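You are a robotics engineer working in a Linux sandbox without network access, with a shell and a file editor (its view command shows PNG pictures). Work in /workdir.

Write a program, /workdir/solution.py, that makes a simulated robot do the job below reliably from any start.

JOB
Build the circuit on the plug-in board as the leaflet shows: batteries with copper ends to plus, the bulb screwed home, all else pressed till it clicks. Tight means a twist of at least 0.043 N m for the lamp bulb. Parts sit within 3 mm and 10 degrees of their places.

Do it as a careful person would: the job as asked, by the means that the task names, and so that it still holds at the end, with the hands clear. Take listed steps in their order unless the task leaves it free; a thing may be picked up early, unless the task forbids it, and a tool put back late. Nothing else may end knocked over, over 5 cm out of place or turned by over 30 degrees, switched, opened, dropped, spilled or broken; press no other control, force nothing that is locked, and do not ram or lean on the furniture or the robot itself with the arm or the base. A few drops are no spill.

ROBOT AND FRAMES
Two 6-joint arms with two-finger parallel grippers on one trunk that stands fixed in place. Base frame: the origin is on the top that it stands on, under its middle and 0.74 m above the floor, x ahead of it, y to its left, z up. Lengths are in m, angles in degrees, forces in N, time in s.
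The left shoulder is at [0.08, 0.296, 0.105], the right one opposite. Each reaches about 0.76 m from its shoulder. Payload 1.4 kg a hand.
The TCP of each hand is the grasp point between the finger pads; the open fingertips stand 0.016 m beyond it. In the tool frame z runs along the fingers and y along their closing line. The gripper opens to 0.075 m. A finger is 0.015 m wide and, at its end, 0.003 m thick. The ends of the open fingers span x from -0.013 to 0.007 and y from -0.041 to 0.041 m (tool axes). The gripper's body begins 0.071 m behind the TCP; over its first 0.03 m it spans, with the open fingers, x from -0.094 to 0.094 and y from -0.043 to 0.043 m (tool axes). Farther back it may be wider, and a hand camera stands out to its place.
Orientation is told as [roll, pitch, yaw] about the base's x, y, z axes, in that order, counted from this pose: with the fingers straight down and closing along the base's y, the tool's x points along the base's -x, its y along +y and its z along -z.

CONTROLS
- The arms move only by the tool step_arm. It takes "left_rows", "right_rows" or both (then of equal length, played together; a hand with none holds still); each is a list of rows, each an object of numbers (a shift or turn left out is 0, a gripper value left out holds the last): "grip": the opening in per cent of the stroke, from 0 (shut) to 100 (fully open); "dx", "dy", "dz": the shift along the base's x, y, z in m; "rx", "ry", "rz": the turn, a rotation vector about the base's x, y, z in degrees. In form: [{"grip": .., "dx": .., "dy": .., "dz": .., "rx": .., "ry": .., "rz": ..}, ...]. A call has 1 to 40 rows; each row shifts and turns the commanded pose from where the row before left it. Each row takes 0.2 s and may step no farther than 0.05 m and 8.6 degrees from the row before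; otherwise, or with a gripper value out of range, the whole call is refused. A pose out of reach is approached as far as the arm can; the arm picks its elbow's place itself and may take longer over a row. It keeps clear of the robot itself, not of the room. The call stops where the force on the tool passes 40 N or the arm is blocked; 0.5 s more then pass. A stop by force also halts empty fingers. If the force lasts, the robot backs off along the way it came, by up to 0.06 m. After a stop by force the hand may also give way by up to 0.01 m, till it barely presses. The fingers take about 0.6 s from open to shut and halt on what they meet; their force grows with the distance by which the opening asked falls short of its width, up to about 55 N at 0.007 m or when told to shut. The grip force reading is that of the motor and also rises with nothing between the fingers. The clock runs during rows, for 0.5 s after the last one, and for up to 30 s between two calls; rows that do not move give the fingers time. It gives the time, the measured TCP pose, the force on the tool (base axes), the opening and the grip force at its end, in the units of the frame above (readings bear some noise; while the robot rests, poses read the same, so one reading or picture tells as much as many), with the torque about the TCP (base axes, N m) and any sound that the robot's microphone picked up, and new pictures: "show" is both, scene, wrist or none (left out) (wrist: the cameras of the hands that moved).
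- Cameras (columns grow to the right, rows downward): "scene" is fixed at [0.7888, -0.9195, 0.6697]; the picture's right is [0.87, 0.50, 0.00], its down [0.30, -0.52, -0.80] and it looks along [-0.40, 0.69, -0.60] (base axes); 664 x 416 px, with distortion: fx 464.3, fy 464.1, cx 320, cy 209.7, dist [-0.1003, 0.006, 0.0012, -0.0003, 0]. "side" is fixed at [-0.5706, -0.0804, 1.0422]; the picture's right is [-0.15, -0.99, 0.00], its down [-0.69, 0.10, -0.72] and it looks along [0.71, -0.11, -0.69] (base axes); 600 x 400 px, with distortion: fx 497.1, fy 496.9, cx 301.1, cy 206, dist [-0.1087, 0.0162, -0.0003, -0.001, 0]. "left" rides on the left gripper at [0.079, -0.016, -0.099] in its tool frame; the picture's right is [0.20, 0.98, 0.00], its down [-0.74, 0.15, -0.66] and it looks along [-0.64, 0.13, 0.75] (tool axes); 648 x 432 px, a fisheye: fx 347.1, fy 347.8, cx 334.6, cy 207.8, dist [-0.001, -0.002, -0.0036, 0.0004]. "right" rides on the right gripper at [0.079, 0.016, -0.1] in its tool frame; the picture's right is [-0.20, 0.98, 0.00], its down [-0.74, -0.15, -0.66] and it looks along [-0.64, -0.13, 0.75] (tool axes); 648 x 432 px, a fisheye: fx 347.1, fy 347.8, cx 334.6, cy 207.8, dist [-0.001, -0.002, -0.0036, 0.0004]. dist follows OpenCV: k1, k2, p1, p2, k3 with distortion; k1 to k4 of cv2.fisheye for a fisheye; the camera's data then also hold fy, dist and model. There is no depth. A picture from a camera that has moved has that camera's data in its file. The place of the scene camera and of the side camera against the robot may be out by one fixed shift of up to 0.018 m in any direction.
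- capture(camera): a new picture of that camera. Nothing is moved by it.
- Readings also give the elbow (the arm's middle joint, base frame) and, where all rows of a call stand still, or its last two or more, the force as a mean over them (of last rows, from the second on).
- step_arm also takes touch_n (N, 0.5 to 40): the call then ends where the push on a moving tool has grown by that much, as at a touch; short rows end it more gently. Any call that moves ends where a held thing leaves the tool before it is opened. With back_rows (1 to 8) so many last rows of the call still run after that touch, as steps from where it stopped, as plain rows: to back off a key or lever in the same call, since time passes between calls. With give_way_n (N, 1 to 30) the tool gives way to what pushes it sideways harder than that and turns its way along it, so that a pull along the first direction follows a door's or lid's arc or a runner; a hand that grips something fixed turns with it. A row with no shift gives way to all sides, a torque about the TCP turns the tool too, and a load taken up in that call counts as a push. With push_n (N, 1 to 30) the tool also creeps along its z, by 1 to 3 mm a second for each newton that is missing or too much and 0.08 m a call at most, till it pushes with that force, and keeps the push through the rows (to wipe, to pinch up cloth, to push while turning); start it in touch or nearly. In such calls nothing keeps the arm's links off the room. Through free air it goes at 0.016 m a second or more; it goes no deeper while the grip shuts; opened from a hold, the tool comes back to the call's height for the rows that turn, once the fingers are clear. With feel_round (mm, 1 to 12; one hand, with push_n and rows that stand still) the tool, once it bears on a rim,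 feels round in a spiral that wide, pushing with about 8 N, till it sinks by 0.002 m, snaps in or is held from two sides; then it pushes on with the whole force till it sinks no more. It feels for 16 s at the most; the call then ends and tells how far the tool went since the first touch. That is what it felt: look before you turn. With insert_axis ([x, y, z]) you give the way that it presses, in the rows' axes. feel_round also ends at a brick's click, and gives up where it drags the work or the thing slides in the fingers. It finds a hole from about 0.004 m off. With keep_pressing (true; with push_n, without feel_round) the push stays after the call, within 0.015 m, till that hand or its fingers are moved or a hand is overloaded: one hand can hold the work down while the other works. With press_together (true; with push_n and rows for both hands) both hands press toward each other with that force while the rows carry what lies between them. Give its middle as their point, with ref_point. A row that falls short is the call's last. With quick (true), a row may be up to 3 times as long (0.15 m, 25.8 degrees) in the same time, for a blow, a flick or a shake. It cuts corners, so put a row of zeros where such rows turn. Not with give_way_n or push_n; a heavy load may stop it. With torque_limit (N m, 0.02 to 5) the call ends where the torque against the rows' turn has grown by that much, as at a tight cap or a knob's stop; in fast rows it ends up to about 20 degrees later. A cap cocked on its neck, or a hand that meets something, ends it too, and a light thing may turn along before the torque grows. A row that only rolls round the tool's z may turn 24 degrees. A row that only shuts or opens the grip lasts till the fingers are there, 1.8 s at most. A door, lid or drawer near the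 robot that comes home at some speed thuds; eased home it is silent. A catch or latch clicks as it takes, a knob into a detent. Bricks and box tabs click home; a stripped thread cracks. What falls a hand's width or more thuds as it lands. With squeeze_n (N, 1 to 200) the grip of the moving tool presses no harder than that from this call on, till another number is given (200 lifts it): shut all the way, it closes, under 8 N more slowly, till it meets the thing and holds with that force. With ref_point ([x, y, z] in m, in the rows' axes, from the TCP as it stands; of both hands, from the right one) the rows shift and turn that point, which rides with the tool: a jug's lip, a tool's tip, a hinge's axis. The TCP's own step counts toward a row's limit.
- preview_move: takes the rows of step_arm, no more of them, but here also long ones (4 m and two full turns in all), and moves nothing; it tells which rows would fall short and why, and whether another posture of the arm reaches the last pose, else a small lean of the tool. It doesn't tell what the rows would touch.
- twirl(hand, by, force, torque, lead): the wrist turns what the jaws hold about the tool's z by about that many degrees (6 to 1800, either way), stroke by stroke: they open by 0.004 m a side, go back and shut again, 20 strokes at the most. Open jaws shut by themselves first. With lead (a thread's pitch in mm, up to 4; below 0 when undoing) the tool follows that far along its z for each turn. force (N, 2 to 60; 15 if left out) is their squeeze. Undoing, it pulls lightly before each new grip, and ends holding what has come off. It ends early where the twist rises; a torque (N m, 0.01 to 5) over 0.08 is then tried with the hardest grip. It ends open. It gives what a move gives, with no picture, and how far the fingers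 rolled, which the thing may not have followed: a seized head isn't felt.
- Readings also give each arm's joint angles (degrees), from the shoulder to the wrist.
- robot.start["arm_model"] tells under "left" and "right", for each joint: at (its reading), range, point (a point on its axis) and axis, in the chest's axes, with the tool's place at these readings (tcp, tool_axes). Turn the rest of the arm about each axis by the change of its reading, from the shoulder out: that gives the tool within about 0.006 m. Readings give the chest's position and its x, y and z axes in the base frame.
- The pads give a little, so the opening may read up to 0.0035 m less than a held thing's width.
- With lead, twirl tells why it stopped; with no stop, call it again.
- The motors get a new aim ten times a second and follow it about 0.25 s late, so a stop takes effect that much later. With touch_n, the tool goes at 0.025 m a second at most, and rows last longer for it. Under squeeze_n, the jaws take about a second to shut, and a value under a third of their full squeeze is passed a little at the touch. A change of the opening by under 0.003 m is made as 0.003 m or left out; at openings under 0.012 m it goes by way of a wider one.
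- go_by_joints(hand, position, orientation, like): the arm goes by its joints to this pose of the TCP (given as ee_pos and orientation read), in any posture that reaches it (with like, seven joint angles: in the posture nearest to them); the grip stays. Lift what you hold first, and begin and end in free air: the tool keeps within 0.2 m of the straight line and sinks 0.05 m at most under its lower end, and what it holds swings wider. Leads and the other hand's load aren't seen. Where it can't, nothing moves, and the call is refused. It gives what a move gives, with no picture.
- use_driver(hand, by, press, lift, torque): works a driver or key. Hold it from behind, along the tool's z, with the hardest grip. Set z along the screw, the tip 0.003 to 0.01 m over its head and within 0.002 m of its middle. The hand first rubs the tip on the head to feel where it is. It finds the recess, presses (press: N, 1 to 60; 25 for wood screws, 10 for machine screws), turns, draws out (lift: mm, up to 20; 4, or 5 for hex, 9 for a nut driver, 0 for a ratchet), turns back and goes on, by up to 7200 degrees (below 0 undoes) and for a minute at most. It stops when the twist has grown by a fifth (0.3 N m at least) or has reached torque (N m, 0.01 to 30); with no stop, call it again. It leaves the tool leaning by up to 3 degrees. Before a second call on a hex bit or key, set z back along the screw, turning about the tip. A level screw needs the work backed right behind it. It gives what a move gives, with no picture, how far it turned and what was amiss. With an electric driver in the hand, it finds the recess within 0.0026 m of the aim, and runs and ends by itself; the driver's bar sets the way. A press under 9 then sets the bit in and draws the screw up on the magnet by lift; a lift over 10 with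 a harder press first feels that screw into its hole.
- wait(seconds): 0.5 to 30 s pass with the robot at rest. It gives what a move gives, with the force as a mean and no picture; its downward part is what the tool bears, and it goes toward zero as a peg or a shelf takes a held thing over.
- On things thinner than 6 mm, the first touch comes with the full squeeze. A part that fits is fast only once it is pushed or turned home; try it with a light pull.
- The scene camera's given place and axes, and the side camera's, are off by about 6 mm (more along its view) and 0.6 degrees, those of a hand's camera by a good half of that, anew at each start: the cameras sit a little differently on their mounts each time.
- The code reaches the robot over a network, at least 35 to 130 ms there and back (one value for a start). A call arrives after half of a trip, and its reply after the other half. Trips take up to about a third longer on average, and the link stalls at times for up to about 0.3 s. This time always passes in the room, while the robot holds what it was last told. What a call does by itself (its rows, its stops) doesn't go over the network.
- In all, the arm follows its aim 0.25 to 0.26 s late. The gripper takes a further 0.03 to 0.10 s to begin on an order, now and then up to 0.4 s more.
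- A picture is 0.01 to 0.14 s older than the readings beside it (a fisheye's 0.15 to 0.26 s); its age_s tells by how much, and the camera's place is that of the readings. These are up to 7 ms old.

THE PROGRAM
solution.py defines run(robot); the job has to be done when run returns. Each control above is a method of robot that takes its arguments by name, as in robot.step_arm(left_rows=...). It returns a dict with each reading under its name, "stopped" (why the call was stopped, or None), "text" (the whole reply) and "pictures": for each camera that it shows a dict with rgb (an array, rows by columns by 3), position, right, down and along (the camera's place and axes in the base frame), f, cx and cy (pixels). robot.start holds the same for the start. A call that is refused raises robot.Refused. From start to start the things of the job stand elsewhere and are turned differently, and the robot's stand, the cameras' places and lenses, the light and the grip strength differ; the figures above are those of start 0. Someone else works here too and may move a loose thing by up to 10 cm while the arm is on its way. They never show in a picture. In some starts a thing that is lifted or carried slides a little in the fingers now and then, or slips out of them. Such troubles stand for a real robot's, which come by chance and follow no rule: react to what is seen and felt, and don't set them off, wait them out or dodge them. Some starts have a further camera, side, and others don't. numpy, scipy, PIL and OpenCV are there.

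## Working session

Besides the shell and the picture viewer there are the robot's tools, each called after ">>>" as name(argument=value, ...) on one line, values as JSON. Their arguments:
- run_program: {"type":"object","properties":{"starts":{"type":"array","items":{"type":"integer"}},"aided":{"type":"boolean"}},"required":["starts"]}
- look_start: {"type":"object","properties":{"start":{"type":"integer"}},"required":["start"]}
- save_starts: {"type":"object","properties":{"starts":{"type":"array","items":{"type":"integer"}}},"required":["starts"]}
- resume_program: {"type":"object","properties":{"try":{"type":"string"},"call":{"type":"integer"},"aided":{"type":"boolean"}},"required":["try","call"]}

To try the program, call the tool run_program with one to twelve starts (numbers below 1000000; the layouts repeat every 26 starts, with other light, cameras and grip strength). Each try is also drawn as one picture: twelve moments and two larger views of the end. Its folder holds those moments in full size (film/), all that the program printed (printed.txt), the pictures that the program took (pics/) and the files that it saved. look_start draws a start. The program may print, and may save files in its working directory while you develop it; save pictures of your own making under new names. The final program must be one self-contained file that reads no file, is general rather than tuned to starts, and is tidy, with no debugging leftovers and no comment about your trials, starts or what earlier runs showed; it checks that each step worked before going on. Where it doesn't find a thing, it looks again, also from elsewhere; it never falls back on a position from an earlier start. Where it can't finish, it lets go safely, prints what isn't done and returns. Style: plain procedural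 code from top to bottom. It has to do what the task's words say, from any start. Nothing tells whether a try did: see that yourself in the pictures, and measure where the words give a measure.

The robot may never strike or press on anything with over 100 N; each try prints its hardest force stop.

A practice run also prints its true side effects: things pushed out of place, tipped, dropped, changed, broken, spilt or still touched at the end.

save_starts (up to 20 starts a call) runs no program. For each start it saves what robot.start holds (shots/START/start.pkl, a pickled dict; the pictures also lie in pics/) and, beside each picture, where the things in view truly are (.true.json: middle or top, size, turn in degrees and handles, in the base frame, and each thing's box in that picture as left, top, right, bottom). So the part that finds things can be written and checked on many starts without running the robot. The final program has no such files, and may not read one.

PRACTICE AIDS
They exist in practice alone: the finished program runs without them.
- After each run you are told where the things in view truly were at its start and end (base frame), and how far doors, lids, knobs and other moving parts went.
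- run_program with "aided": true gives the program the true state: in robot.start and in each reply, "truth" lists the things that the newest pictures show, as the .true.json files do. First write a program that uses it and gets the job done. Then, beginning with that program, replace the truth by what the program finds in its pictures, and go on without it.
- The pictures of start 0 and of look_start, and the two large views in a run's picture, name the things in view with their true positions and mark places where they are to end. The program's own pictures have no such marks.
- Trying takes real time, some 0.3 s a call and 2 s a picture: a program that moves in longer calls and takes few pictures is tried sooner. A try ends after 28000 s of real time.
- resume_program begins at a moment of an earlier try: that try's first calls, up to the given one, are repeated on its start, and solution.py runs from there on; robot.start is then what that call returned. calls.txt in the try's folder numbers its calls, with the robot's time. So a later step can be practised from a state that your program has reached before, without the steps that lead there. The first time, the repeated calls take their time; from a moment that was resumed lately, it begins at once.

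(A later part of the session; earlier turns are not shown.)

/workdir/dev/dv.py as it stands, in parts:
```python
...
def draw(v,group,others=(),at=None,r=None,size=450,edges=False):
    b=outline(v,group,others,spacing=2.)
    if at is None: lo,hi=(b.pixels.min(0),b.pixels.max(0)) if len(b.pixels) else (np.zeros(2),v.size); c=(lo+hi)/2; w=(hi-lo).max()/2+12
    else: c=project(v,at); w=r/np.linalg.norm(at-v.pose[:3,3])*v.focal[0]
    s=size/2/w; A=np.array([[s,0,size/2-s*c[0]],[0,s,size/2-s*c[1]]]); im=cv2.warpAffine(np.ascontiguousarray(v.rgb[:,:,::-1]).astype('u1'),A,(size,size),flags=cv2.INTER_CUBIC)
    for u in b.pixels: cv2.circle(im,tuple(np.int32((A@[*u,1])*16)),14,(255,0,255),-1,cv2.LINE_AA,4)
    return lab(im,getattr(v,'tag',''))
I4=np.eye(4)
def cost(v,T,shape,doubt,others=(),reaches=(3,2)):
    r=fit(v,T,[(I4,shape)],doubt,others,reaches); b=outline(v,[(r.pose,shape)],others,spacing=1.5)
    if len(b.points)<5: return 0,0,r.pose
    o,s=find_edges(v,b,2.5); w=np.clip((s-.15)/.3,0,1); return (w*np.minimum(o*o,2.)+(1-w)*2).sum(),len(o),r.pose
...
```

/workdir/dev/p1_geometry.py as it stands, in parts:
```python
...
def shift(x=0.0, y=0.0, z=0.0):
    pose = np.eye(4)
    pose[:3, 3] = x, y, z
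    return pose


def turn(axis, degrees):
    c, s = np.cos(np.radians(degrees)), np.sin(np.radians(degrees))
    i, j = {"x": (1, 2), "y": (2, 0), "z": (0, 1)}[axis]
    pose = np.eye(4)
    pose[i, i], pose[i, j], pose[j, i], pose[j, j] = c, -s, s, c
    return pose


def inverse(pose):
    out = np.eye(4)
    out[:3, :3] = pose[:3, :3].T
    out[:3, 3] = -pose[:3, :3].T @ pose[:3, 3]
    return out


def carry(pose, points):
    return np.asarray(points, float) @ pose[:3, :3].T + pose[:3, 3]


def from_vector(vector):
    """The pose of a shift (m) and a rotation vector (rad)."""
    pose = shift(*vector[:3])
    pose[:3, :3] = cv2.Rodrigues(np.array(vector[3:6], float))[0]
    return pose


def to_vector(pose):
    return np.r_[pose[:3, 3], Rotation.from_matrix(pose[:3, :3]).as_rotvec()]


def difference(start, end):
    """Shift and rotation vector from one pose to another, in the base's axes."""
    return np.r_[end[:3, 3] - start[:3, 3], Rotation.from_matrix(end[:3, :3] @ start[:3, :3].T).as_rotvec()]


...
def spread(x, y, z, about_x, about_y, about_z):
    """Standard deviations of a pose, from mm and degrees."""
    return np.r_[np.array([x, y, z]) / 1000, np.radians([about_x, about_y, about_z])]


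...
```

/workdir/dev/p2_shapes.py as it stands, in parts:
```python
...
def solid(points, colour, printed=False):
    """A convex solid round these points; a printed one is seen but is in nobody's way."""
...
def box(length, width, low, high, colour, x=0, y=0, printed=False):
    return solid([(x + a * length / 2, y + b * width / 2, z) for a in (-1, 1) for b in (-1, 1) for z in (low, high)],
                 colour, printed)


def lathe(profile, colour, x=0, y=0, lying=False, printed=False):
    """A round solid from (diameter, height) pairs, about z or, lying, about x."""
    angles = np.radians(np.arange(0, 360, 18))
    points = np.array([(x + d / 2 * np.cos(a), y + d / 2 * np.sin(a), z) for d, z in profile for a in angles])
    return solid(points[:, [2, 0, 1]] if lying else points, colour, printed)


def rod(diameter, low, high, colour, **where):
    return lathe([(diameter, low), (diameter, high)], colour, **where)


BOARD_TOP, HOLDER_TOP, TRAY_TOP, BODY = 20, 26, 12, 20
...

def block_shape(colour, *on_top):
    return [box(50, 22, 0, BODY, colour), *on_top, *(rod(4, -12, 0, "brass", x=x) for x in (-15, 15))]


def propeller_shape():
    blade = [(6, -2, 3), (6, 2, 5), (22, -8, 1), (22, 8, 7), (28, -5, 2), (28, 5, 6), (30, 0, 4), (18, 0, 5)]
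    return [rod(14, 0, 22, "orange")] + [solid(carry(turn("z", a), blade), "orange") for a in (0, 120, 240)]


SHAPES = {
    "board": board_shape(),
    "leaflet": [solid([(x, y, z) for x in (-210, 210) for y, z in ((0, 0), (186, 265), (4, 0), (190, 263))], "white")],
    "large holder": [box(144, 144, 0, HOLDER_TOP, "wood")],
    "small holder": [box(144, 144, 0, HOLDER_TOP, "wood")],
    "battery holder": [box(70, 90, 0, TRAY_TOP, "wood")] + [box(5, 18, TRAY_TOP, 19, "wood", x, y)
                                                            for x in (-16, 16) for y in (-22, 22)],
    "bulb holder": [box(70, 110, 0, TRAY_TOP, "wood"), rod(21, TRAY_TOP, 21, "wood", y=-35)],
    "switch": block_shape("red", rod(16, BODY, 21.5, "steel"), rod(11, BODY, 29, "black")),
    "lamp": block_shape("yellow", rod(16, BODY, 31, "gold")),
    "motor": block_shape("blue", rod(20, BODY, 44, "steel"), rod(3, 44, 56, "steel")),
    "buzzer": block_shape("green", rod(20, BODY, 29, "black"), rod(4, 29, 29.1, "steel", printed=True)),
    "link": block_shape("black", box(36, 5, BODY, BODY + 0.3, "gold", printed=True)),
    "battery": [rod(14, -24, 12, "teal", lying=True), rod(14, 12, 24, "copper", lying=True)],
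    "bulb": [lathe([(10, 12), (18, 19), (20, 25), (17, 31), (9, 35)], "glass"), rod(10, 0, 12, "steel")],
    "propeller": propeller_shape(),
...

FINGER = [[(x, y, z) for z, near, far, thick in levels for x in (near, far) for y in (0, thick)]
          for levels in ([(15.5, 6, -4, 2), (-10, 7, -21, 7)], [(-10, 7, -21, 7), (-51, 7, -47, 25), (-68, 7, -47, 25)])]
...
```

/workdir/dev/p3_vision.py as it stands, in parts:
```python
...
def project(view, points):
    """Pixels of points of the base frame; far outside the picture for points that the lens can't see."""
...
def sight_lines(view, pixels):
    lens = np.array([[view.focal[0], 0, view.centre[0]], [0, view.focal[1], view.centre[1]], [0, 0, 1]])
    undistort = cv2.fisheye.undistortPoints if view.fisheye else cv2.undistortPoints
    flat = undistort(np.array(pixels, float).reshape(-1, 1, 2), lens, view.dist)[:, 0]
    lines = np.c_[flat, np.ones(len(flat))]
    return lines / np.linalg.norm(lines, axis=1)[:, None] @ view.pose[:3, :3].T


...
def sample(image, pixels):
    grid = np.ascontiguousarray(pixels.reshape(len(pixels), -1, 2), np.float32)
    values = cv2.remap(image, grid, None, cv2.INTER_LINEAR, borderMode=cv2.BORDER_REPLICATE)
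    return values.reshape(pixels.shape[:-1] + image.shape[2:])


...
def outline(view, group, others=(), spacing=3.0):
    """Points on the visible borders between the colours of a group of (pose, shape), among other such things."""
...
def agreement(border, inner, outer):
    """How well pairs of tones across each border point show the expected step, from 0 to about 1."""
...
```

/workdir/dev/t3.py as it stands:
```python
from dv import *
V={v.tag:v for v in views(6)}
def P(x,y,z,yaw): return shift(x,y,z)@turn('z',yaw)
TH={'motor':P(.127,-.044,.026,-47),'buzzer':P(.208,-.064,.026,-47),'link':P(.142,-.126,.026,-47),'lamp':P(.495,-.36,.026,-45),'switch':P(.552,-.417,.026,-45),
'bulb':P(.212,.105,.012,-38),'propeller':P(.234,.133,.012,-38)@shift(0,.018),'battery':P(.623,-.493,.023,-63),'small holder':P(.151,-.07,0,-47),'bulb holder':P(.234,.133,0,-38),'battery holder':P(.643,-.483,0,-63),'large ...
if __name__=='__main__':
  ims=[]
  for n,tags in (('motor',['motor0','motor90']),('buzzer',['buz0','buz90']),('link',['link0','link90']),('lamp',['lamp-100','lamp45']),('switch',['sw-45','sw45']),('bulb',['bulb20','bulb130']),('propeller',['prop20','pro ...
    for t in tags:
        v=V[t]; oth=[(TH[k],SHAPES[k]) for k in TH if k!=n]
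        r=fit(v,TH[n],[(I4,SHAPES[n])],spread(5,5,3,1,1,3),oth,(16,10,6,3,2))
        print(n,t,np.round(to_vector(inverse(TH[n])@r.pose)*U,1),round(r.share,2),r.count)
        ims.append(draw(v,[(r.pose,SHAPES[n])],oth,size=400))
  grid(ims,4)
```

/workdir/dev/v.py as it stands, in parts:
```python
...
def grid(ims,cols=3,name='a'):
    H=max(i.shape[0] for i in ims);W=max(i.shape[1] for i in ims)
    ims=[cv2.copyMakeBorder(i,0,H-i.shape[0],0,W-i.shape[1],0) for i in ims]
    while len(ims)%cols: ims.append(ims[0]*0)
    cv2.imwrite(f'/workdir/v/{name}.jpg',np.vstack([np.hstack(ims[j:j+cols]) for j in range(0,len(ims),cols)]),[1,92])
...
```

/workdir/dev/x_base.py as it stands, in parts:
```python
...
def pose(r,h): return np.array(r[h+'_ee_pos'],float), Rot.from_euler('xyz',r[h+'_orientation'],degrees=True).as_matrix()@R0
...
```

View /workdir/v/a.jpg

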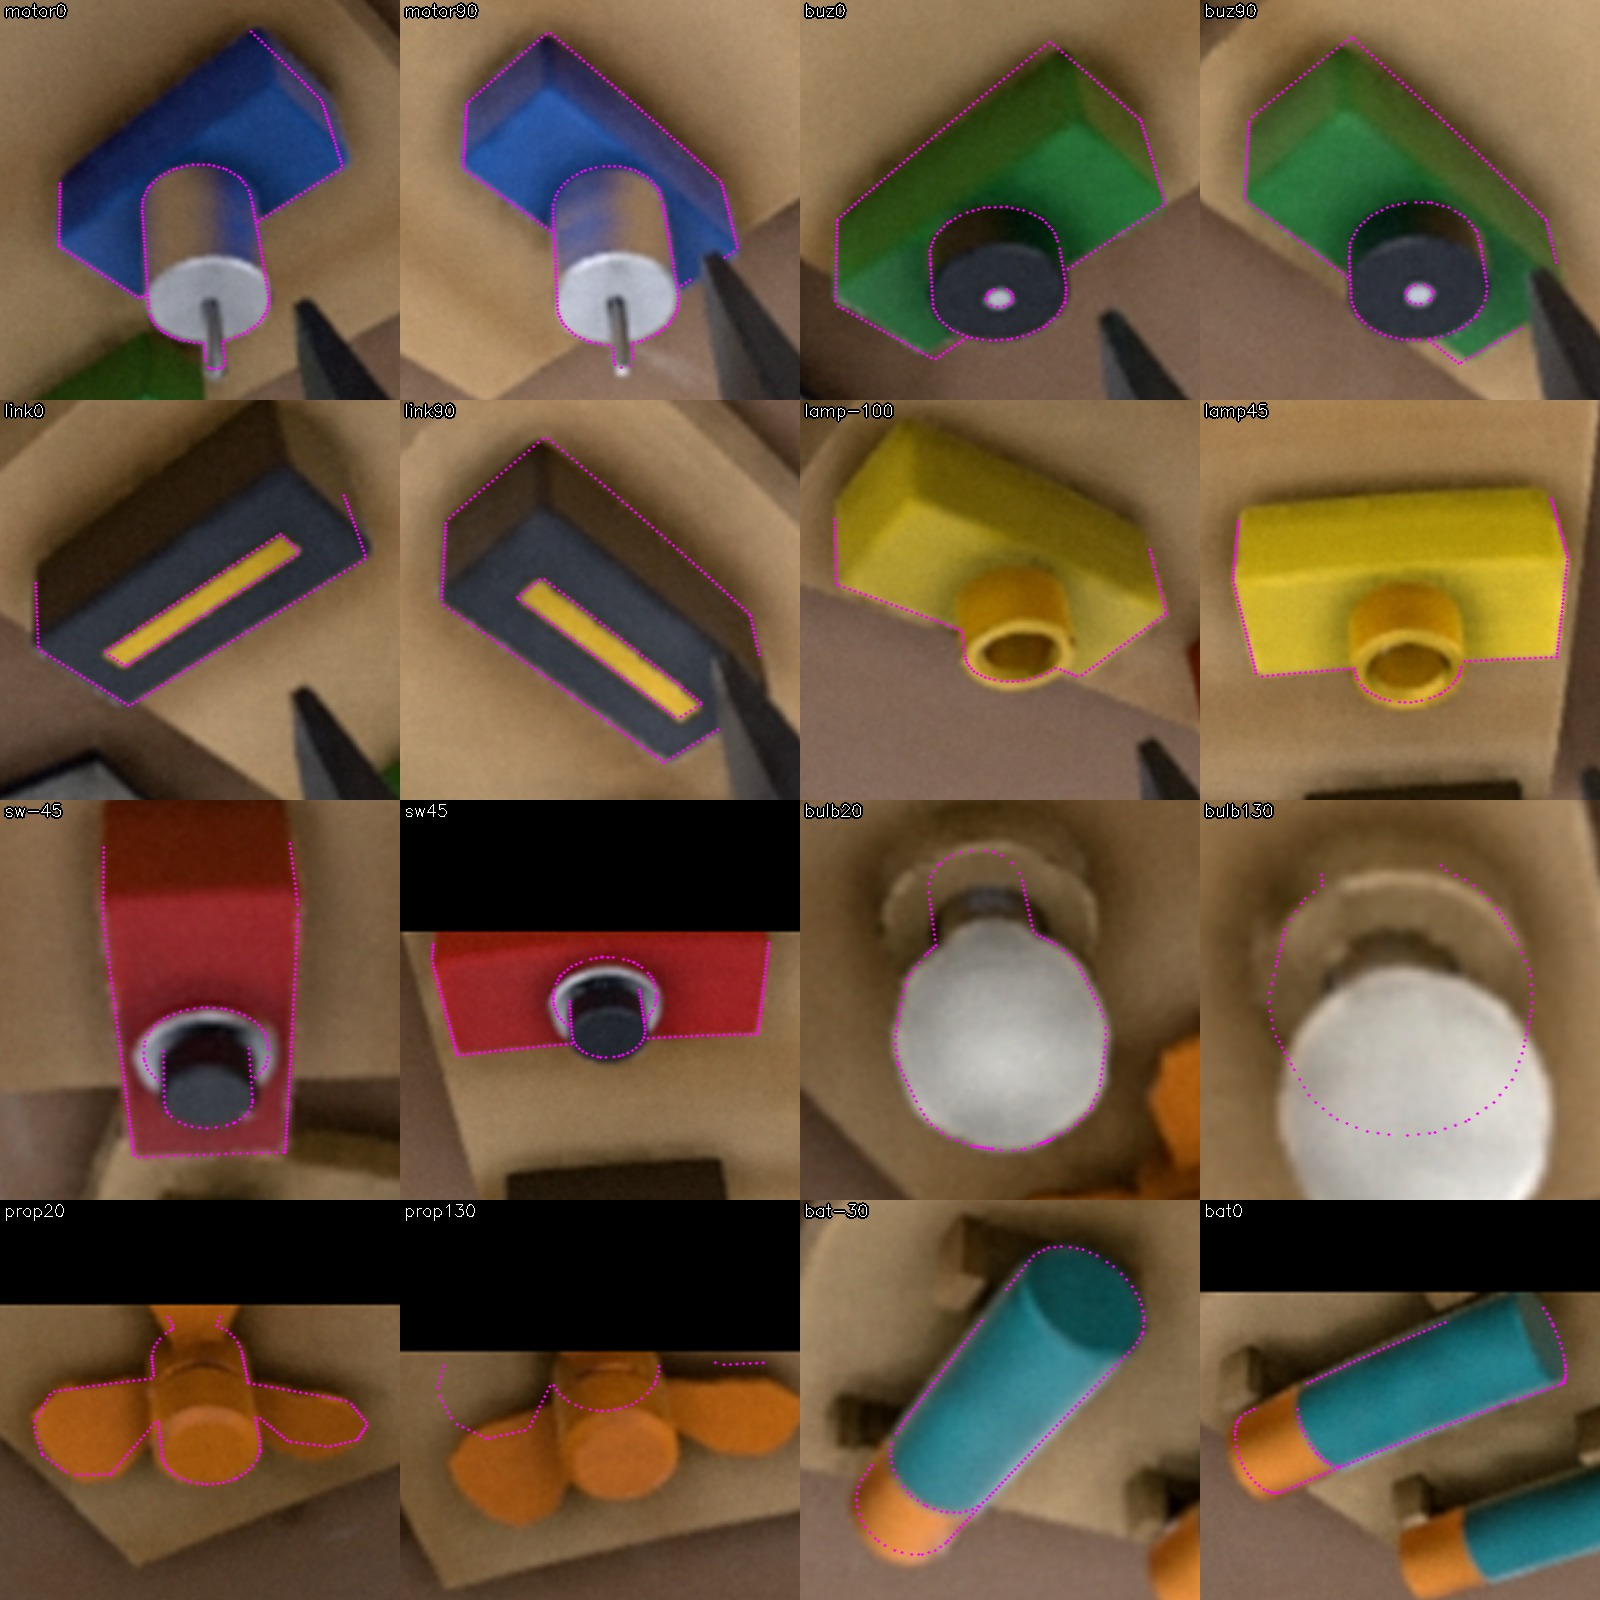

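```bash
cd /workdir/dev && cat > t4.py <<'E'
from t3 import *
def seek(v,T,members,others=(),span=50):
    b=outline(v,[(T@o,s) for o,s in members],others,spacing=4)
    g=np.arange(-span,span+1,2.); d=np.stack(np.meshgrid(g,g),-1).reshape(-1,2)
    tn=cv2.GaussianBlur(v.tone,(0,0),1.2)
    px=b.pixels[:,None]+d[None]
    sc=np.minimum(agreement(b,sample(tn,px-2.5*b.normals[:,None]),sample(tn,px+2.5*b.normals[:,None])),.7).mean(0)
    k=d[sc.argmax()]; c=b.points.mean(0); eye=v.pose[:3,3]
    new=eye+sight_lines(v,project(v,c)+k)[0]*np.linalg.norm(c-eye)
    return shift(*(new-c))@T
def tune2(make,P,tags,T,doubt=spread(8,8,8,1.5,1.5,3),steps=(1,.5,.25)):
    vs=[V[t] for t in tags]; P=dict(P); sh=make(**P)
    Ts=[fit(v,seek(v,T,[(I4,sh)]),[(I4,sh)],doubt,(),(8,5,3,2,2)).pose for v in vs]
    def tot(P):
        sh=make(**P); o=[cost(v,t,sh,doubt*.3) for v,t in zip(vs,Ts)]; return sum(a[0] for a in o)/sum(a[1] for a in o),[a[2] for a in o]
    best,Ts=tot(P); best,Ts=tot(P)
    for st in steps:
        for k in P:
            for sg in (1,-1):
                moved=False
                while True:
                    Q=dict(P);Q[k]+=sg*st; c,t=tot(Q)
                    if c<best-1e-3: best,P,moved=c,Q,True; tn=t
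                    else: break
                if moved: Ts=tn; break
    print('%.3f'%best,P); print(np.round([to_vector(inverse(T)@t)*U for t in Ts],1)); return [draw(v,[(t,make(**P))],size=360) for v,t in zip(vs,Ts)]
if __name__=='__main__':
  def blk(c,L=50,W=22,H=20): return [box(L,W,0,H,c)]
  ims=[]
  ims+=tune2(lambda W,H,d,h,sd:blk('blue',50,W,H)+[rod(d,H,h,'steel'),rod(sd,h,56,'steel')],dict(W=22,H=20,d=20,h=44,sd=3),['motor0','motor43','motor90','motor133'],TH['motor'])[1:3]
  ims+=tune2(lambda W,H,d,h,sd:blk('green',50,W,H)+[rod(d,H,h,'black'),rod(sd,h,h+.1,'white')],dict(W=22,H=20,d=20,h=29,sd=4),['buz0','buz43','buz90','buz133'],TH['buzzer'])[1:3]
  ims+=tune2(lambda W,H,l,w,h:blk('black',50,W,H)+[box(l,w,H,H+h,'gold')],dict(W=22,H=20,l=36,w=5,h=.3),['link0','link43','link90','link133'],TH['link'])[1:3]
  ims+=tune2(lambda W,H,d,h:blk('yellow',50,W,H)+[rod(d,H,h,'gold')],dict(W=22,H=20,d=16,h=31),['lamp-100','lamp-45','lamp0','lamp45'],TH['lamp'])[1:3]
  ims+=tune2(lambda W,H,d,h,bd,bh:blk('red',50,W,H)+[rod(d,H,H+h,'steel'),rod(bd,H,bh,'black')],dict(W=22,H=20,d=17,h=2,bd=11,bh=29),['sw-45','sw0','sw45'],TH['switch'])[:2]
  grid(ims,5)
E
python t4.py
```

```text
0.654 {'W': 20.25, 'H': 20.25, 'd': 19.5, 'h': 42.75, 'sd': 3.0}
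[[ -5.2   3.4   4.3   0.6   2.7   0.3]
 [ -6.3   3.4   4.2   0.8   2.1   0.1]
 [ -8.5   1.4   3.9   0.3   1.6   0.7]
 [-11.   -1.4   2.1   0.5   0.4  -0.7]]
0.992 {'W': 20.75, 'H': 19.5, 'd': 20.25, 'h': 28.75, 'sd': 4}
[[-2.5  3.3  1.8 -1.1  2.1  0.6]
 [-4.4  3.4  1.9  0.2  1.2 -0. ]
 [-7.3  1.5  1.4 -0.9  0.1 -0.6]
 [-8.2 -0.8  1.2  1.4 -0.3 -0.4]]
0.724 {'W': 21.5, 'H': 17, 'l': 35.75, 'w': 4.25, 'h': 0.8}
[[  0.7   6.7  -0.1  -2.7  -0.4  -1.8]
 [ -4.8   3.3   5.2  -3.9   1.6   0.2]
 [ -9.9   3.6   2.2  -2.9   2.1   1.2]
 [-10.5  -0.9   2.    0.4   1.2   0.2]]
0.726 {'W': 21.5, 'H': 18.75, 'd': 16.75, 'h': 30.75}
[[ 6.5 -4.  -6.9 -0.4 -1.3  1.1]
 [ 7.9  1.1 -5.7 -0.5  1.3 -0.9]
 [ 4.1  1.9 -3.4  0.2 -0.4 -0.5]
 [ 1.6  2.3 -3.8  0.9 -0.6 -0.6]]Traceback (most recent call last):
  File "/workdir/dev/t4.py", line 34, in <module>
    ims+=tune2(lambda W,H,d,h,bd,bh:blk('red',50,W,H)+[rod(d,H,H+h,'steel'),rod(bd,H,bh,'black')],dict(W=22,H=20,d=17,h=2,bd=11,bh=29),['sw-45','sw0','sw45'],TH['switch'])[:2]
         ~~~~~^^^^^^^^^^^^^^^^^^^^^^^^^^^^^^^^^^^^^^^^^^^^^^^^^^^^^^^^^^^^^^^^^^^^^^^^^^^^^^^^^^^^^^^^^^^^^^^^^^^^^^^^^^^^^^^^^^^^^^^^^^^^^^^^^^^^^^^^^^^^^^^^^^^^^^^^^^^^^
  File "/workdir/dev/t4.py", line 22, in tune2
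    Q=dict(P);Q[k]+=sg*st; c,t=tot(Q)
                               ~~~^^^
  File "/workdir/dev/t4.py", line 15, in tot
    sh=make(**P); o=[cost(v,t,sh,doubt*.3) for v,t in zip(vs,Ts)]; return sum(a[0] for a in o)/sum(a[1] for a in o),[a[2] for a in o]
  File "/workdir/dev/t4.py", line 34, in <lambda>
    ims+=tune2(lambda W,H,d,h,bd,bh:blk('red',50,W,H)+[rod(d,H,H+h,'steel'),rod(bd,H,bh,'black')],dict(W=22,H=20,d=17,h=2,bd=11,bh=29),['sw-45','sw0','sw45'],TH['switch'])[:2]
                                                       ~~~^^^^^^^^^^^^^^^^^
  File "/workdir/dev/p2_shapes.py", line 40, in rod
    return lathe([(diameter, low), (diameter, high)], colour, **where)
  File "/workdir/dev/p2_shapes.py", line 36, in lathe
    return solid(points[:, [2, 0, 1]] if lying else points, colour, printed)
  File "/workdir/dev/p2_shapes.py", line 13, in solid
    hull = ConvexHull(points)
  File "scipy/spatial/_qhull.pyx", line 2492, in scipy.spatial._qhull.ConvexHull.__init__
  File "scipy/spatial/_qhull.pyx", line 356, in scipy.spatial._qhull._Qhull.__init__
scipy.spatial._qhull.QhullError: QH6154 Qhull precision error: Initial simplex is flat (facet 1 is coplanar with the interior point)

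While executing:  | qhull i Qt
Options selected for Qhull 2020.2.r 2020/08/31:
  run-id 779819410  incidence  Qtriangulate  _pre-merge  _zero-centrum
  _max-width 0.017  Error-roundoff 2.9e-17  _one-merge 2e-16
  _near-inside 1e-15  Visible-distance 5.8e-17  U-max-coplanar 5.8e-17
  Width-outside 1.2e-16  _wide-facet 3.5e-16  _maxoutside 2.3e-16

The input to qhull appears to be less than 3 dimensional, or a
computation has overflowed.

Qhull could not construct a clearly convex simplex from points:
- p5(v4): 5.2e-19 0.0085 0.021
- p15(v3): -1.6e-18 -0.0085 0.021
- p0(v2): 0.0085     0 0.021
- p10(v1): -0.0085 1e-18 0.021

The center point is coplanar with a facet, or a vertex is coplanar
with a neighboring facet.  The maximum round off error for
computing distances is 2.9e-17.  The center point, facets and distances
to the center point are as follows:

center point -4.337e-19 2.602e-19    0.021

facet p15 p0 p10 distance=    0
facet p5 p0 p10 distance=    0
facet p5 p15 p10 distance=    0
facet p5 p15 p0 distance=    0

These points either have a maximum or minimum x-coordinate, or
they maximize the determinant for k coordinates.  Trial points
are first selected from points that maximize a coordinate.

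The min and max coordinates for each dimension are:
  0:   -0.0085    0.0085  difference= 0.017
  1:   -0.0085    0.0085  difference= 0.017
  2:     0.021     0.021  difference=    0

If the input should be full dimensional, you have several options that
may determine an initial simplex:
  - use 'QJ'  to joggle the input and make it full dimensional
  - use 'QbB' to scale the points to the unit cube
  - use 'QR0' to randomly rotate the input for different maximum points
  - use 'Qs'  to search all points for the initial simplex
  - use 'En'  to specify a maximum roundoff error less than 2.9e-17.
  - trace execution with 'T3' to see the determinant for each point.

If the input is lower dimensional:
  - use 'QJ' to joggle the input and make it full dimensional
  - use 'Qbk:0Bk:0' to delete coordinate k from the input.  You should
    pick the coordinate with the least range.  The hull will have the
    correct topology.
  - determine the flat containing the points, rotate the points
    into a coordinate plane, and delete the other coordinates.
  - add one or more points to make the input full dimensional.
```

View /workdir/v/a.jpg

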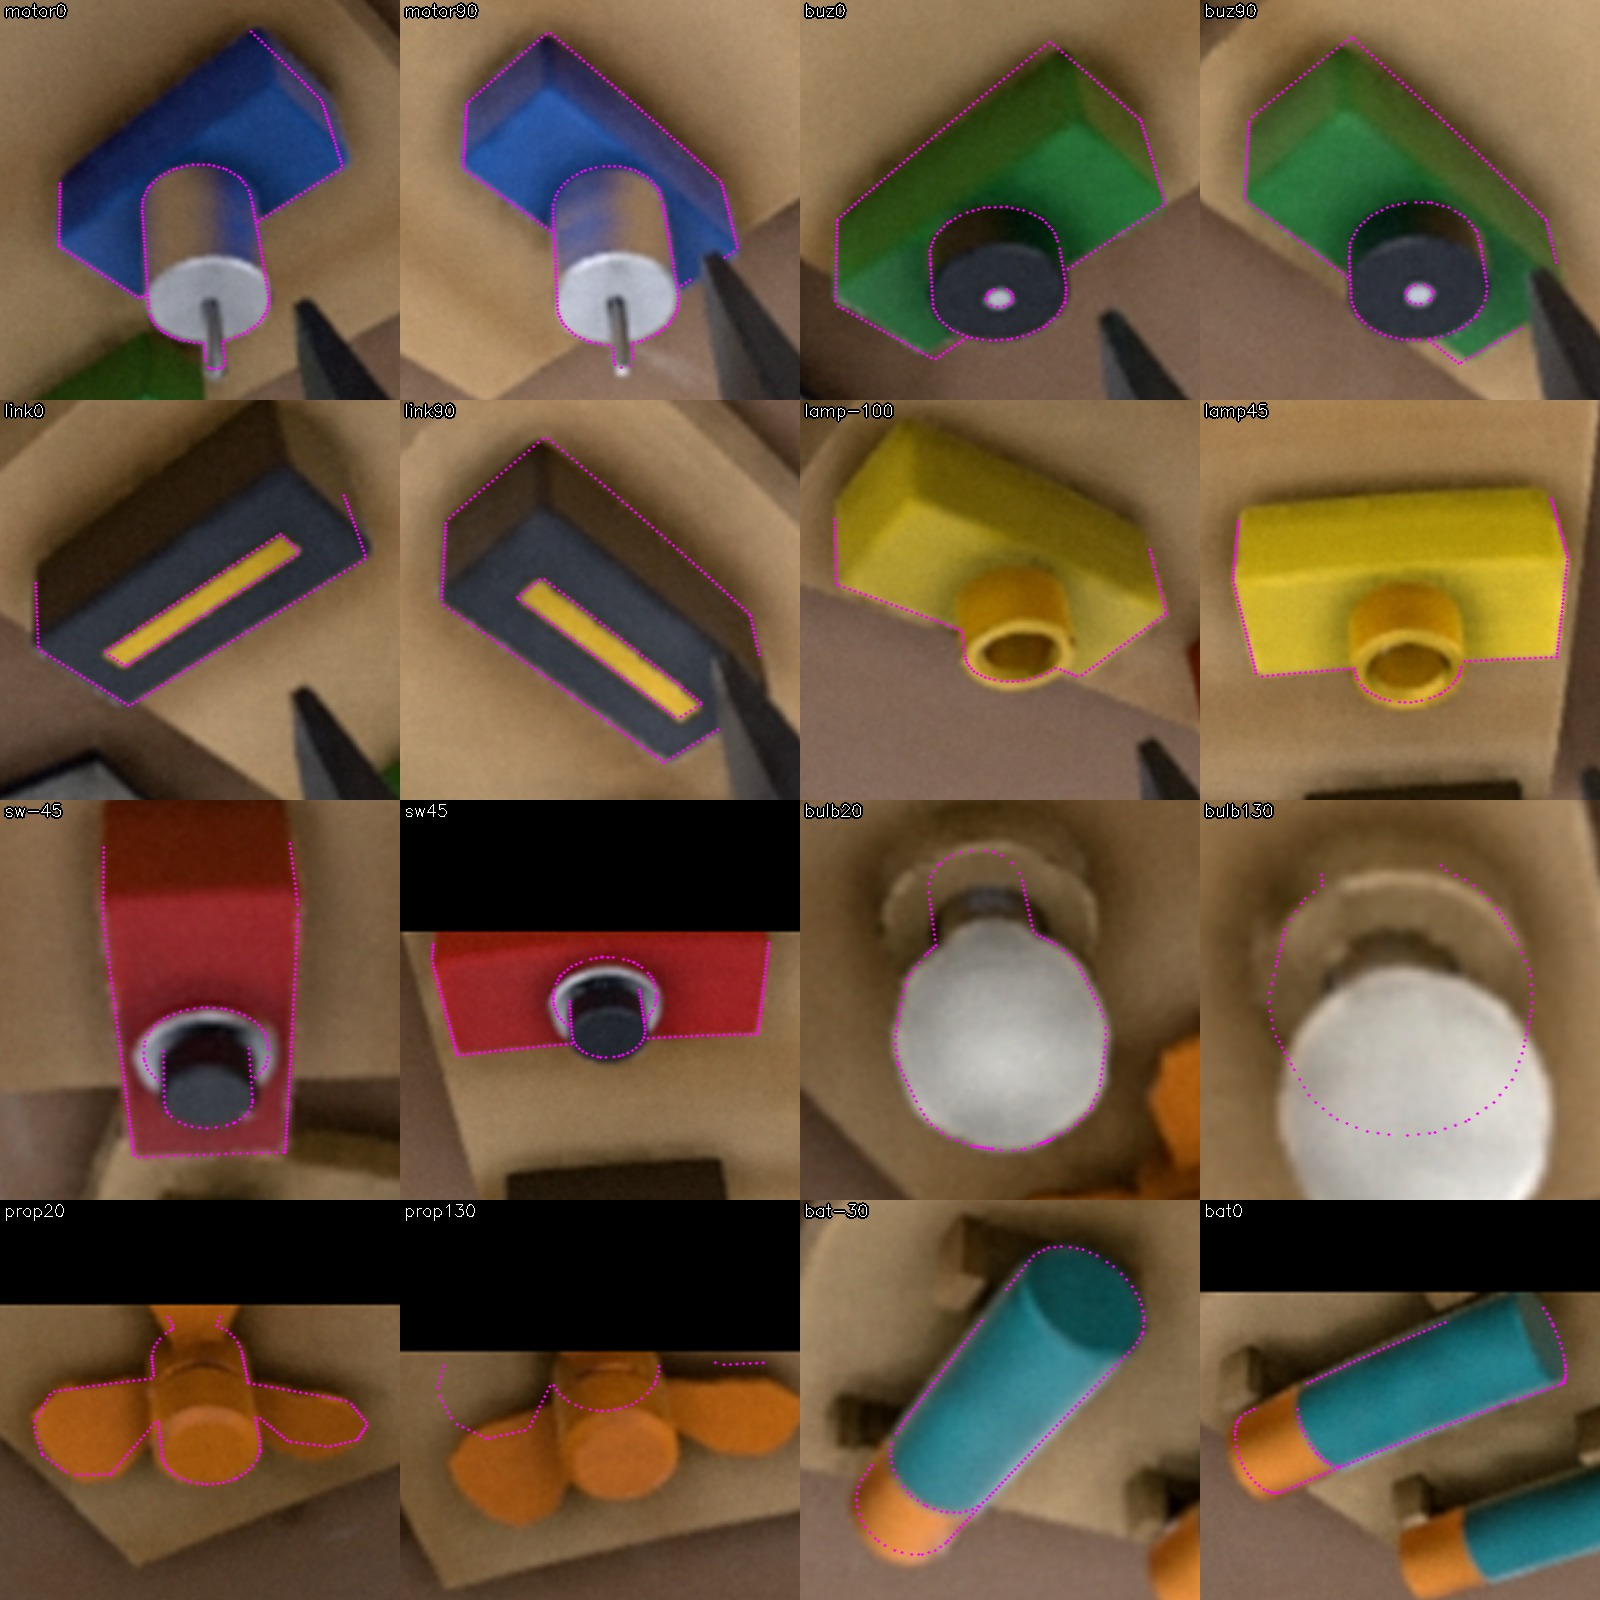

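```bash
cd /workdir/dev && cat > t5.py <<'E'
from t4 import *
import sys
def cham(c,col,H=20,L=50,W=22):
    c=max(c,.05)
    return solid([(a*(L/2-c*(i!=0)),b*(W/2-c*(i!=1)),H/2+d*(H/2-c*(i!=2))) for a in(-1,1) for b in(-1,1) for d in(-1,1) for i in range(3)],col)
if __name__=='__main__':
  ims=[]
  ims+=tune2(lambda c,H,d,h,sd:[cham(c,'blue',H),rod(d,H,h,'steel'),rod(sd,h,56,'steel')],dict(c=1,H=20,d=20,h=44,sd=3),['motor0','motor43','motor90','motor133'],TH['motor'],steps=(.5,.25))[1:3]
  ims+=tune2(lambda c,H,d,h,sd:[cham(c,'green',H),rod(d,H,h,'black'),rod(sd,h,h+.1,'white')],dict(c=1,H=20,d=20,h=29,sd=4),['buz0','buz43','buz90','buz133'],TH['buzzer'],steps=(.5,.25))[1:3]
  ims+=tune2(lambda c,H,l,w,h:[cham(c,'black',H),box(l,w,H-1,H+h,'gold')],dict(c=1,H=20,l=36,w=4.5,h=.3),['link0','link43','link90','link133'],TH['link'],steps=(.5,.25))[1:3]
  ims+=tune2(lambda c,H,d,h:[cham(c,'yellow',H),rod(d,H,h,'gold')],dict(c=1,H=20,d=16,h=31),['lamp-100','lamp-45','lamp0','lamp45'],TH['lamp'],steps=(.5,.25))[1:3]
  ims+=tune2(lambda c,H,d,h,bd,bh:[cham(c,'red',H),rod(d,H-2,H+h,'steel'),rod(bd,H,bh,'black')],dict(c=1,H=20,d=17,h=2,bd=11,bh=29),['sw-45','sw0','sw45'],TH['switch'],steps=(.5,.25))[:2]
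  grid(ims,5)
E
python t5.py 2>&1 | tail -32
```

```text
0.594 {'c': 1.75, 'H': 21.0, 'd': 19.5, 'h': 42.5, 'sd': 3.25}
[[-6.   2.3  6.1  1.7  1.9  0. ]
 [-6.2  2.2  5.4  0.8  2.1  0.1]
 [-7.3  0.6  5.   0.3  1.3  0.1]
 [-8.9 -1.1  4.1  0.6  0.4 -0.1]]
0.987 {'c': 1.25, 'H': 20, 'd': 20.25, 'h': 29, 'sd': 4}
[[-2.9  2.7  2.5 -0.6  1.4 -0.1]
 [-4.4  2.7  2.3 -0.1  1.2  0.2]
 [-6.4  0.4  2.8 -0.8  1.1  0. ]
 [-6.8 -0.5  2.8  1.4  0.5  0.6]]
0.799 {'c': 1.25, 'H': 19.25, 'l': 35.5, 'w': 4.5, 'h': 0.3}
[[ -2.4   3.1   2.9  -1.1   0.5  -1. ]
 [ -4.7   2.9   4.4  -1.3   1.2  -0.2]
 [ -6.3   1.1   4.7  -2.    1.2   0.7]
 [-12.   -0.9  -0.5   0.6   0.8   0.2]]
0.660 {'c': 1.5, 'H': 20, 'd': 16, 'h': 31}
[[ 3.4 -0.2 -2.2  0.2 -0.6  0.1]
 [ 4.7  0.8 -3.3  0.4  1.  -0.8]
 [ 2.3  0.2 -1.5 -0.6 -0.2 -0.5]
 [ 1.5  0.5 -2.6 -0.5 -0.3 -0.4]]
0.784 {'c': 1.25, 'H': 20, 'd': 17.5, 'h': 2.5, 'bd': 11.75, 'bh': 28.75}
[[ 7.4  0.1 -7.4 -0.7 -0.1 -0.6]
 [ 4.   2.3 -4.3 -0.  -0.7 -0.6]
 [ 0.7  1.8 -4.8 -1.  -0.1 -0.2]]
```

```bash
cd /workdir/dev && cat > t6.py <<'E'
from t5 import *
def ball(d,z,col):
    a=np.radians(np.arange(-80,81,20)); return lathe([(d*np.cos(k),z+d/2*np.sin(k)) for k in a],col)
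def prop(d,h,R,r0,w,rm,z,pit,th):
    pts=[(r0,-2),(r0,2),(rm,-w),(rm,w),(R-2,-w*.65),(R-2,w*.65),(R,-w*.2),(R,w*.2),((r0+rm)/2,w*.7),((r0+rm)/2,-w*.7)]
    bl=[(x,y,z+y*np.tan(np.radians(pit*4))+k*max(th,.1)/2) for x,y in pts for k in(-1,1)]
    return [rod(d,0,h,'orange')]+[solid(carry(turn('z',a),bl),'orange') for a in(0,120,240)]
if __name__=='__main__':
  ims=[]
  ims+=tune2(lambda d,h,R,w,rm,z,pit:prop(d,h,R,6,w,rm,z,pit,1),dict(d=14,h=22,R=28,w=7,rm=19,z=8,pit=4),['prop20','prop52','prop90','prop130'],TH['propeller'],steps=(2,1,.5))
  ims+=tune2(lambda d,c:[rod(d,-24,24-c,'teal',lying=True),rod(d,24-c,24,'copper',lying=True)],dict(d=14,c=12),['bat-30','bat0'],TH['battery'],steps=(1,.5,.25))
  for t in ('bulb20','bulb90'): ims.append(draw(V[t],[(shift(0,0,5),SHAPES['bulb'])],at=TH['bulb'][:3,3]+[0,0,.015],r=.028,size=360))
  grid(ims,4)
E
python t6.py 2>&1 | tail -32
```

```text
1.136 {'d': 13.5, 'h': 21.5, 'R': 27, 'w': 8.5, 'rm': 18.5, 'z': 6.5, 'pit': 3.5}
[[-9.1 -1.5 13.6 -0.1  1.1 -0.2]
 [-7.5 -2.9 13.3 -0.6  1.   1. ]
 [-5.9 -2.6 14.2  0.7 -0.4  1.5]
 [-4.5 -0.7 13.1  0.8 -0.2  1.6]]
0.578 {'d': 12.5, 'c': 13.25}
[[-2.4  2.6  0.8  0.2 -1.7 -1.3]
 [-0.1 -0.2  0.3 -0.  -0.6 -0.6]]
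```

View /workdir/v/a.jpg

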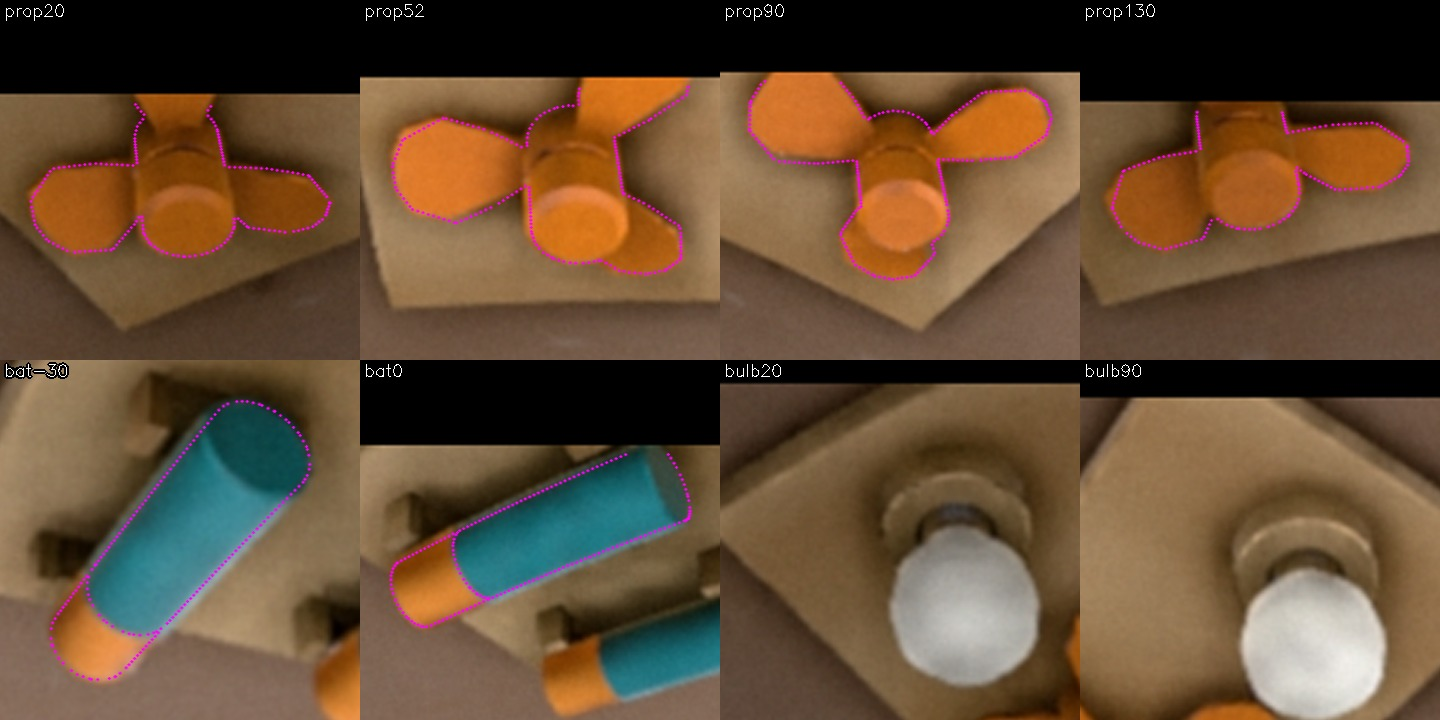

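```bash
cd /workdir/dev && python - <<'E'
s=open('p2_shapes.py').read()
a=s.index('def block_shape'); b=s.index('SHAPES = {')
s=s[:a]+'''def block_shape(colour, *on_top):
    corners = np.array([(a, b, c) for a in (-1, 1) for b in (-1, 1) for c in (-1, 1)])
    bevelled = [corners * ((25, 11, BODY / 2) - 1.4 * (1 - face)) + (0, 0, BODY / 2) for face in np.eye(3)]
    return [solid(np.vstack(bevelled), colour), *on_top, *(rod(4, -12, 0, "brass", x=x) for x in (-15, 15))]


def propeller_shape():
    rim = [(6, 2), (12, 6), (18.5, 8.5), (25, 5.5), (27, 1.7)]
    blade = [(x, side * y, z + side * y / 4) for x, y in rim for side in (-1, 1) for z in (6, 7)]
    return [rod(13.5, 0, 21.5, "orange")] + [solid(carry(turn("z", a), blade), "orange") for a in (0, 120, 240)]


def bulb_shape():
    glass = [(19.5 * np.cos(a), 25 + 9.75 * np.sin(a)) for a in np.radians(np.arange(-80, 81, 20))]
    return [lathe(glass, "glass"), rod(10, 0, 17, "steel")]


'''+s[b:]
s=s.replace('''rod(16, BODY, 21.5, "steel"), rod(11, BODY, 29, "black")''','''rod(17.5, BODY, 22.5, "steel"), rod(11.8, BODY, 29, "black")''')
s=s.replace('''rod(20, BODY, 44, "steel"), rod(3, 44, 56, "steel")''','''rod(19.6, BODY, 43, "steel"), rod(3.2, 43, 56, "steel")''')
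s=s.replace('box(36, 5, BODY','box(36, 4.5, BODY')
s=s.replace('''[lathe([(10, 12), (18, 19), (20, 25), (17, 31), (9, 35)], "glass"), rod(10, 0, 12, "steel")]''','bulb_shape()')
s=s.replace('''rod(14, -24, 12, "teal", lying=True), rod(14, 12, 24''','''rod(13.5, -24, 11, "teal", lying=True), rod(13.5, 11, 24''')
s=s.replace('''FINGER = [[''','''SEATS = {"large holder": [("lamp", -40, -40, 26), ("switch", 40, -40, 26), ("link", -40, 40, 26), ("link", 40, 40, 26)],
         "small holder": [("motor", -35, 0, 26), ("link", 35, -45, 26), ("buzzer", 35, 45, 26)],
         "battery holder": [("battery", 0, -22, 23), ("battery", 0, 22, 23)],
         "bulb holder": [("bulb", 0, -35, 12), ("propeller", 0, 18, 12)], "board": []}

FINGER = [[''')
open('p2_shapes.py','w').write(s)
E
cat > t7.py <<'E'
from t4 import *
TH['board']=shift(.3741,-.1958)@turn('z',-59.33)
def members(n): return [(I4,SHAPES[n])]+[(shift(x/1e3,y/1e3,z/1e3),SHAPES[k]) for k,x,y,z in SEATS[n]]
obs=[]
for t,v in V.items():
    if t[0] in 'g' or t[:2] in('s1','s2'): continue
    for n in SEATS:
        T=TH[n]; m=members(n)
        if np.linalg.norm(T[:3,3]-v.pose[:3,3])>.45 or len(outline(v,[(T@o,s) for o,s in m]).points)<120: continue
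        oth=[(TH[k]@o,s) for k in SEATS if k!=n for o,s in members(k)]
        r=fit(v,seek(v,T,m,oth,40),m,spread(10,10,10,3,3,3),oth,(10,6,4,3,2,2))
        sd=np.sqrt(np.diag(np.linalg.inv(r.information+1e-3*np.eye(6))))*U
        if r.share>.5: obs.append((t,n,v.q,v.M@inverse(from_vector(X0[6:])),inverse(v.pose)@r.pose,r.information,r.share,r.count)); print(t,n,np.round(difference(T,r.pose)*U,1),round(r.share,2),r.count,np.round(sd,1))
pickle.dump(obs,open('/tmp/obs.pkl','wb'))
E
python t7.py 2>&1 | awk 'NR%3==0' | tail -50
```

```text
B-20 large holder [ 0.5  1.2  1.9 -0.7  0.   0.2] 0.52 118 [5.2 4.3 5.9 2.1 5.8 2.3]
B10 board [-1.7 -0.6  1.6 -0.   0.2  1. ] 0.88 1276 [0.  0.1 0.1 0.1 0.1 0. ]
B100 small holder [-10.7   7.2  -6.3   0.7   0.6   0.4] 0.57 160 [2.8 1.  2.2 0.7 0.5 0.4]
C-20 board [ 0.9  1.5  1.5  0.6 -0.5  0.4] 0.8 1257 [0.1 0.  0.1 0.1 0.1 0. ]
C70 board [-1.7  4.3  1.5  0.7 -0.   0.8] 0.85 829 [0.1 0.1 0.2 0.1 0.1 0.1]
s0_4 board [-0.6 -0.6  1.1  0.  -0.1  0.6] 0.81 1368 [0. 0. 0. 0. 0. 0.]
motor0 bulb holder [-0.6  8.9 12.9  0.8  1.3  0.4] 0.53 194 [0.4 1.5 0.7 0.4 0.5 0.4]
motor90 bulb holder [-1.5 12.2  8.  -0.7  1.   0.8] 0.56 118 [1.3 2.5 1.3 0.7 0.8 1. ]
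buz0 bulb holder [-1.3 11.4  5.  -0.2  4.6  4.3] 0.5 107 [0.6 4.  2.1 0.7 0.7 0.3]
buz90 bulb holder [-2.3 17.4  4.7  0.9  0.3  0.4] 0.69 192 [1.3 2.  1.2 0.4 0.6 0.5]
link90 bulb holder [-2.8 12.5  9.2 -1.2  0.8  0.5] 0.6 152 [1.6 3.4 1.3 0.6 1.1 0.7]
prop20 bulb holder [-8.1  4.8 13.3  1.4  1.4  0.3] 0.54 223 [0.3 0.6 0.7 0.3 0.4 0.4]
lamp-100 board [ 2.  -3.7 -1.9 -0.5 -0.4  0.6] 0.99 303 [0.1 0.5 0.7 0.2 0.2 0.1]
lamp45 large holder [ 1.1 -0.  -3.1 -0.1  0.2 -0.1] 0.59 717 [0.1 0.2 0.1 0.1 0.1 0.1]
sw-45 battery holder [ 5.9 -6.8 -5.   2.2 -0.5  1.2] 0.52 215 [1.9 0.7 1.  0.5 1.1 0.6]
sw45 battery holder [ 5.4 -0.9 -5.4  0.6 -0.5  0.4] 0.55 251 [0.5 0.9 0.7 0.4 0.5 0.4]
bat0 large holder [-3.1 -4.3  1.  -3.6  1.9 -1.4] 0.51 182 [0.6 8.1 3.6 1.2 0.5 0.7]
```

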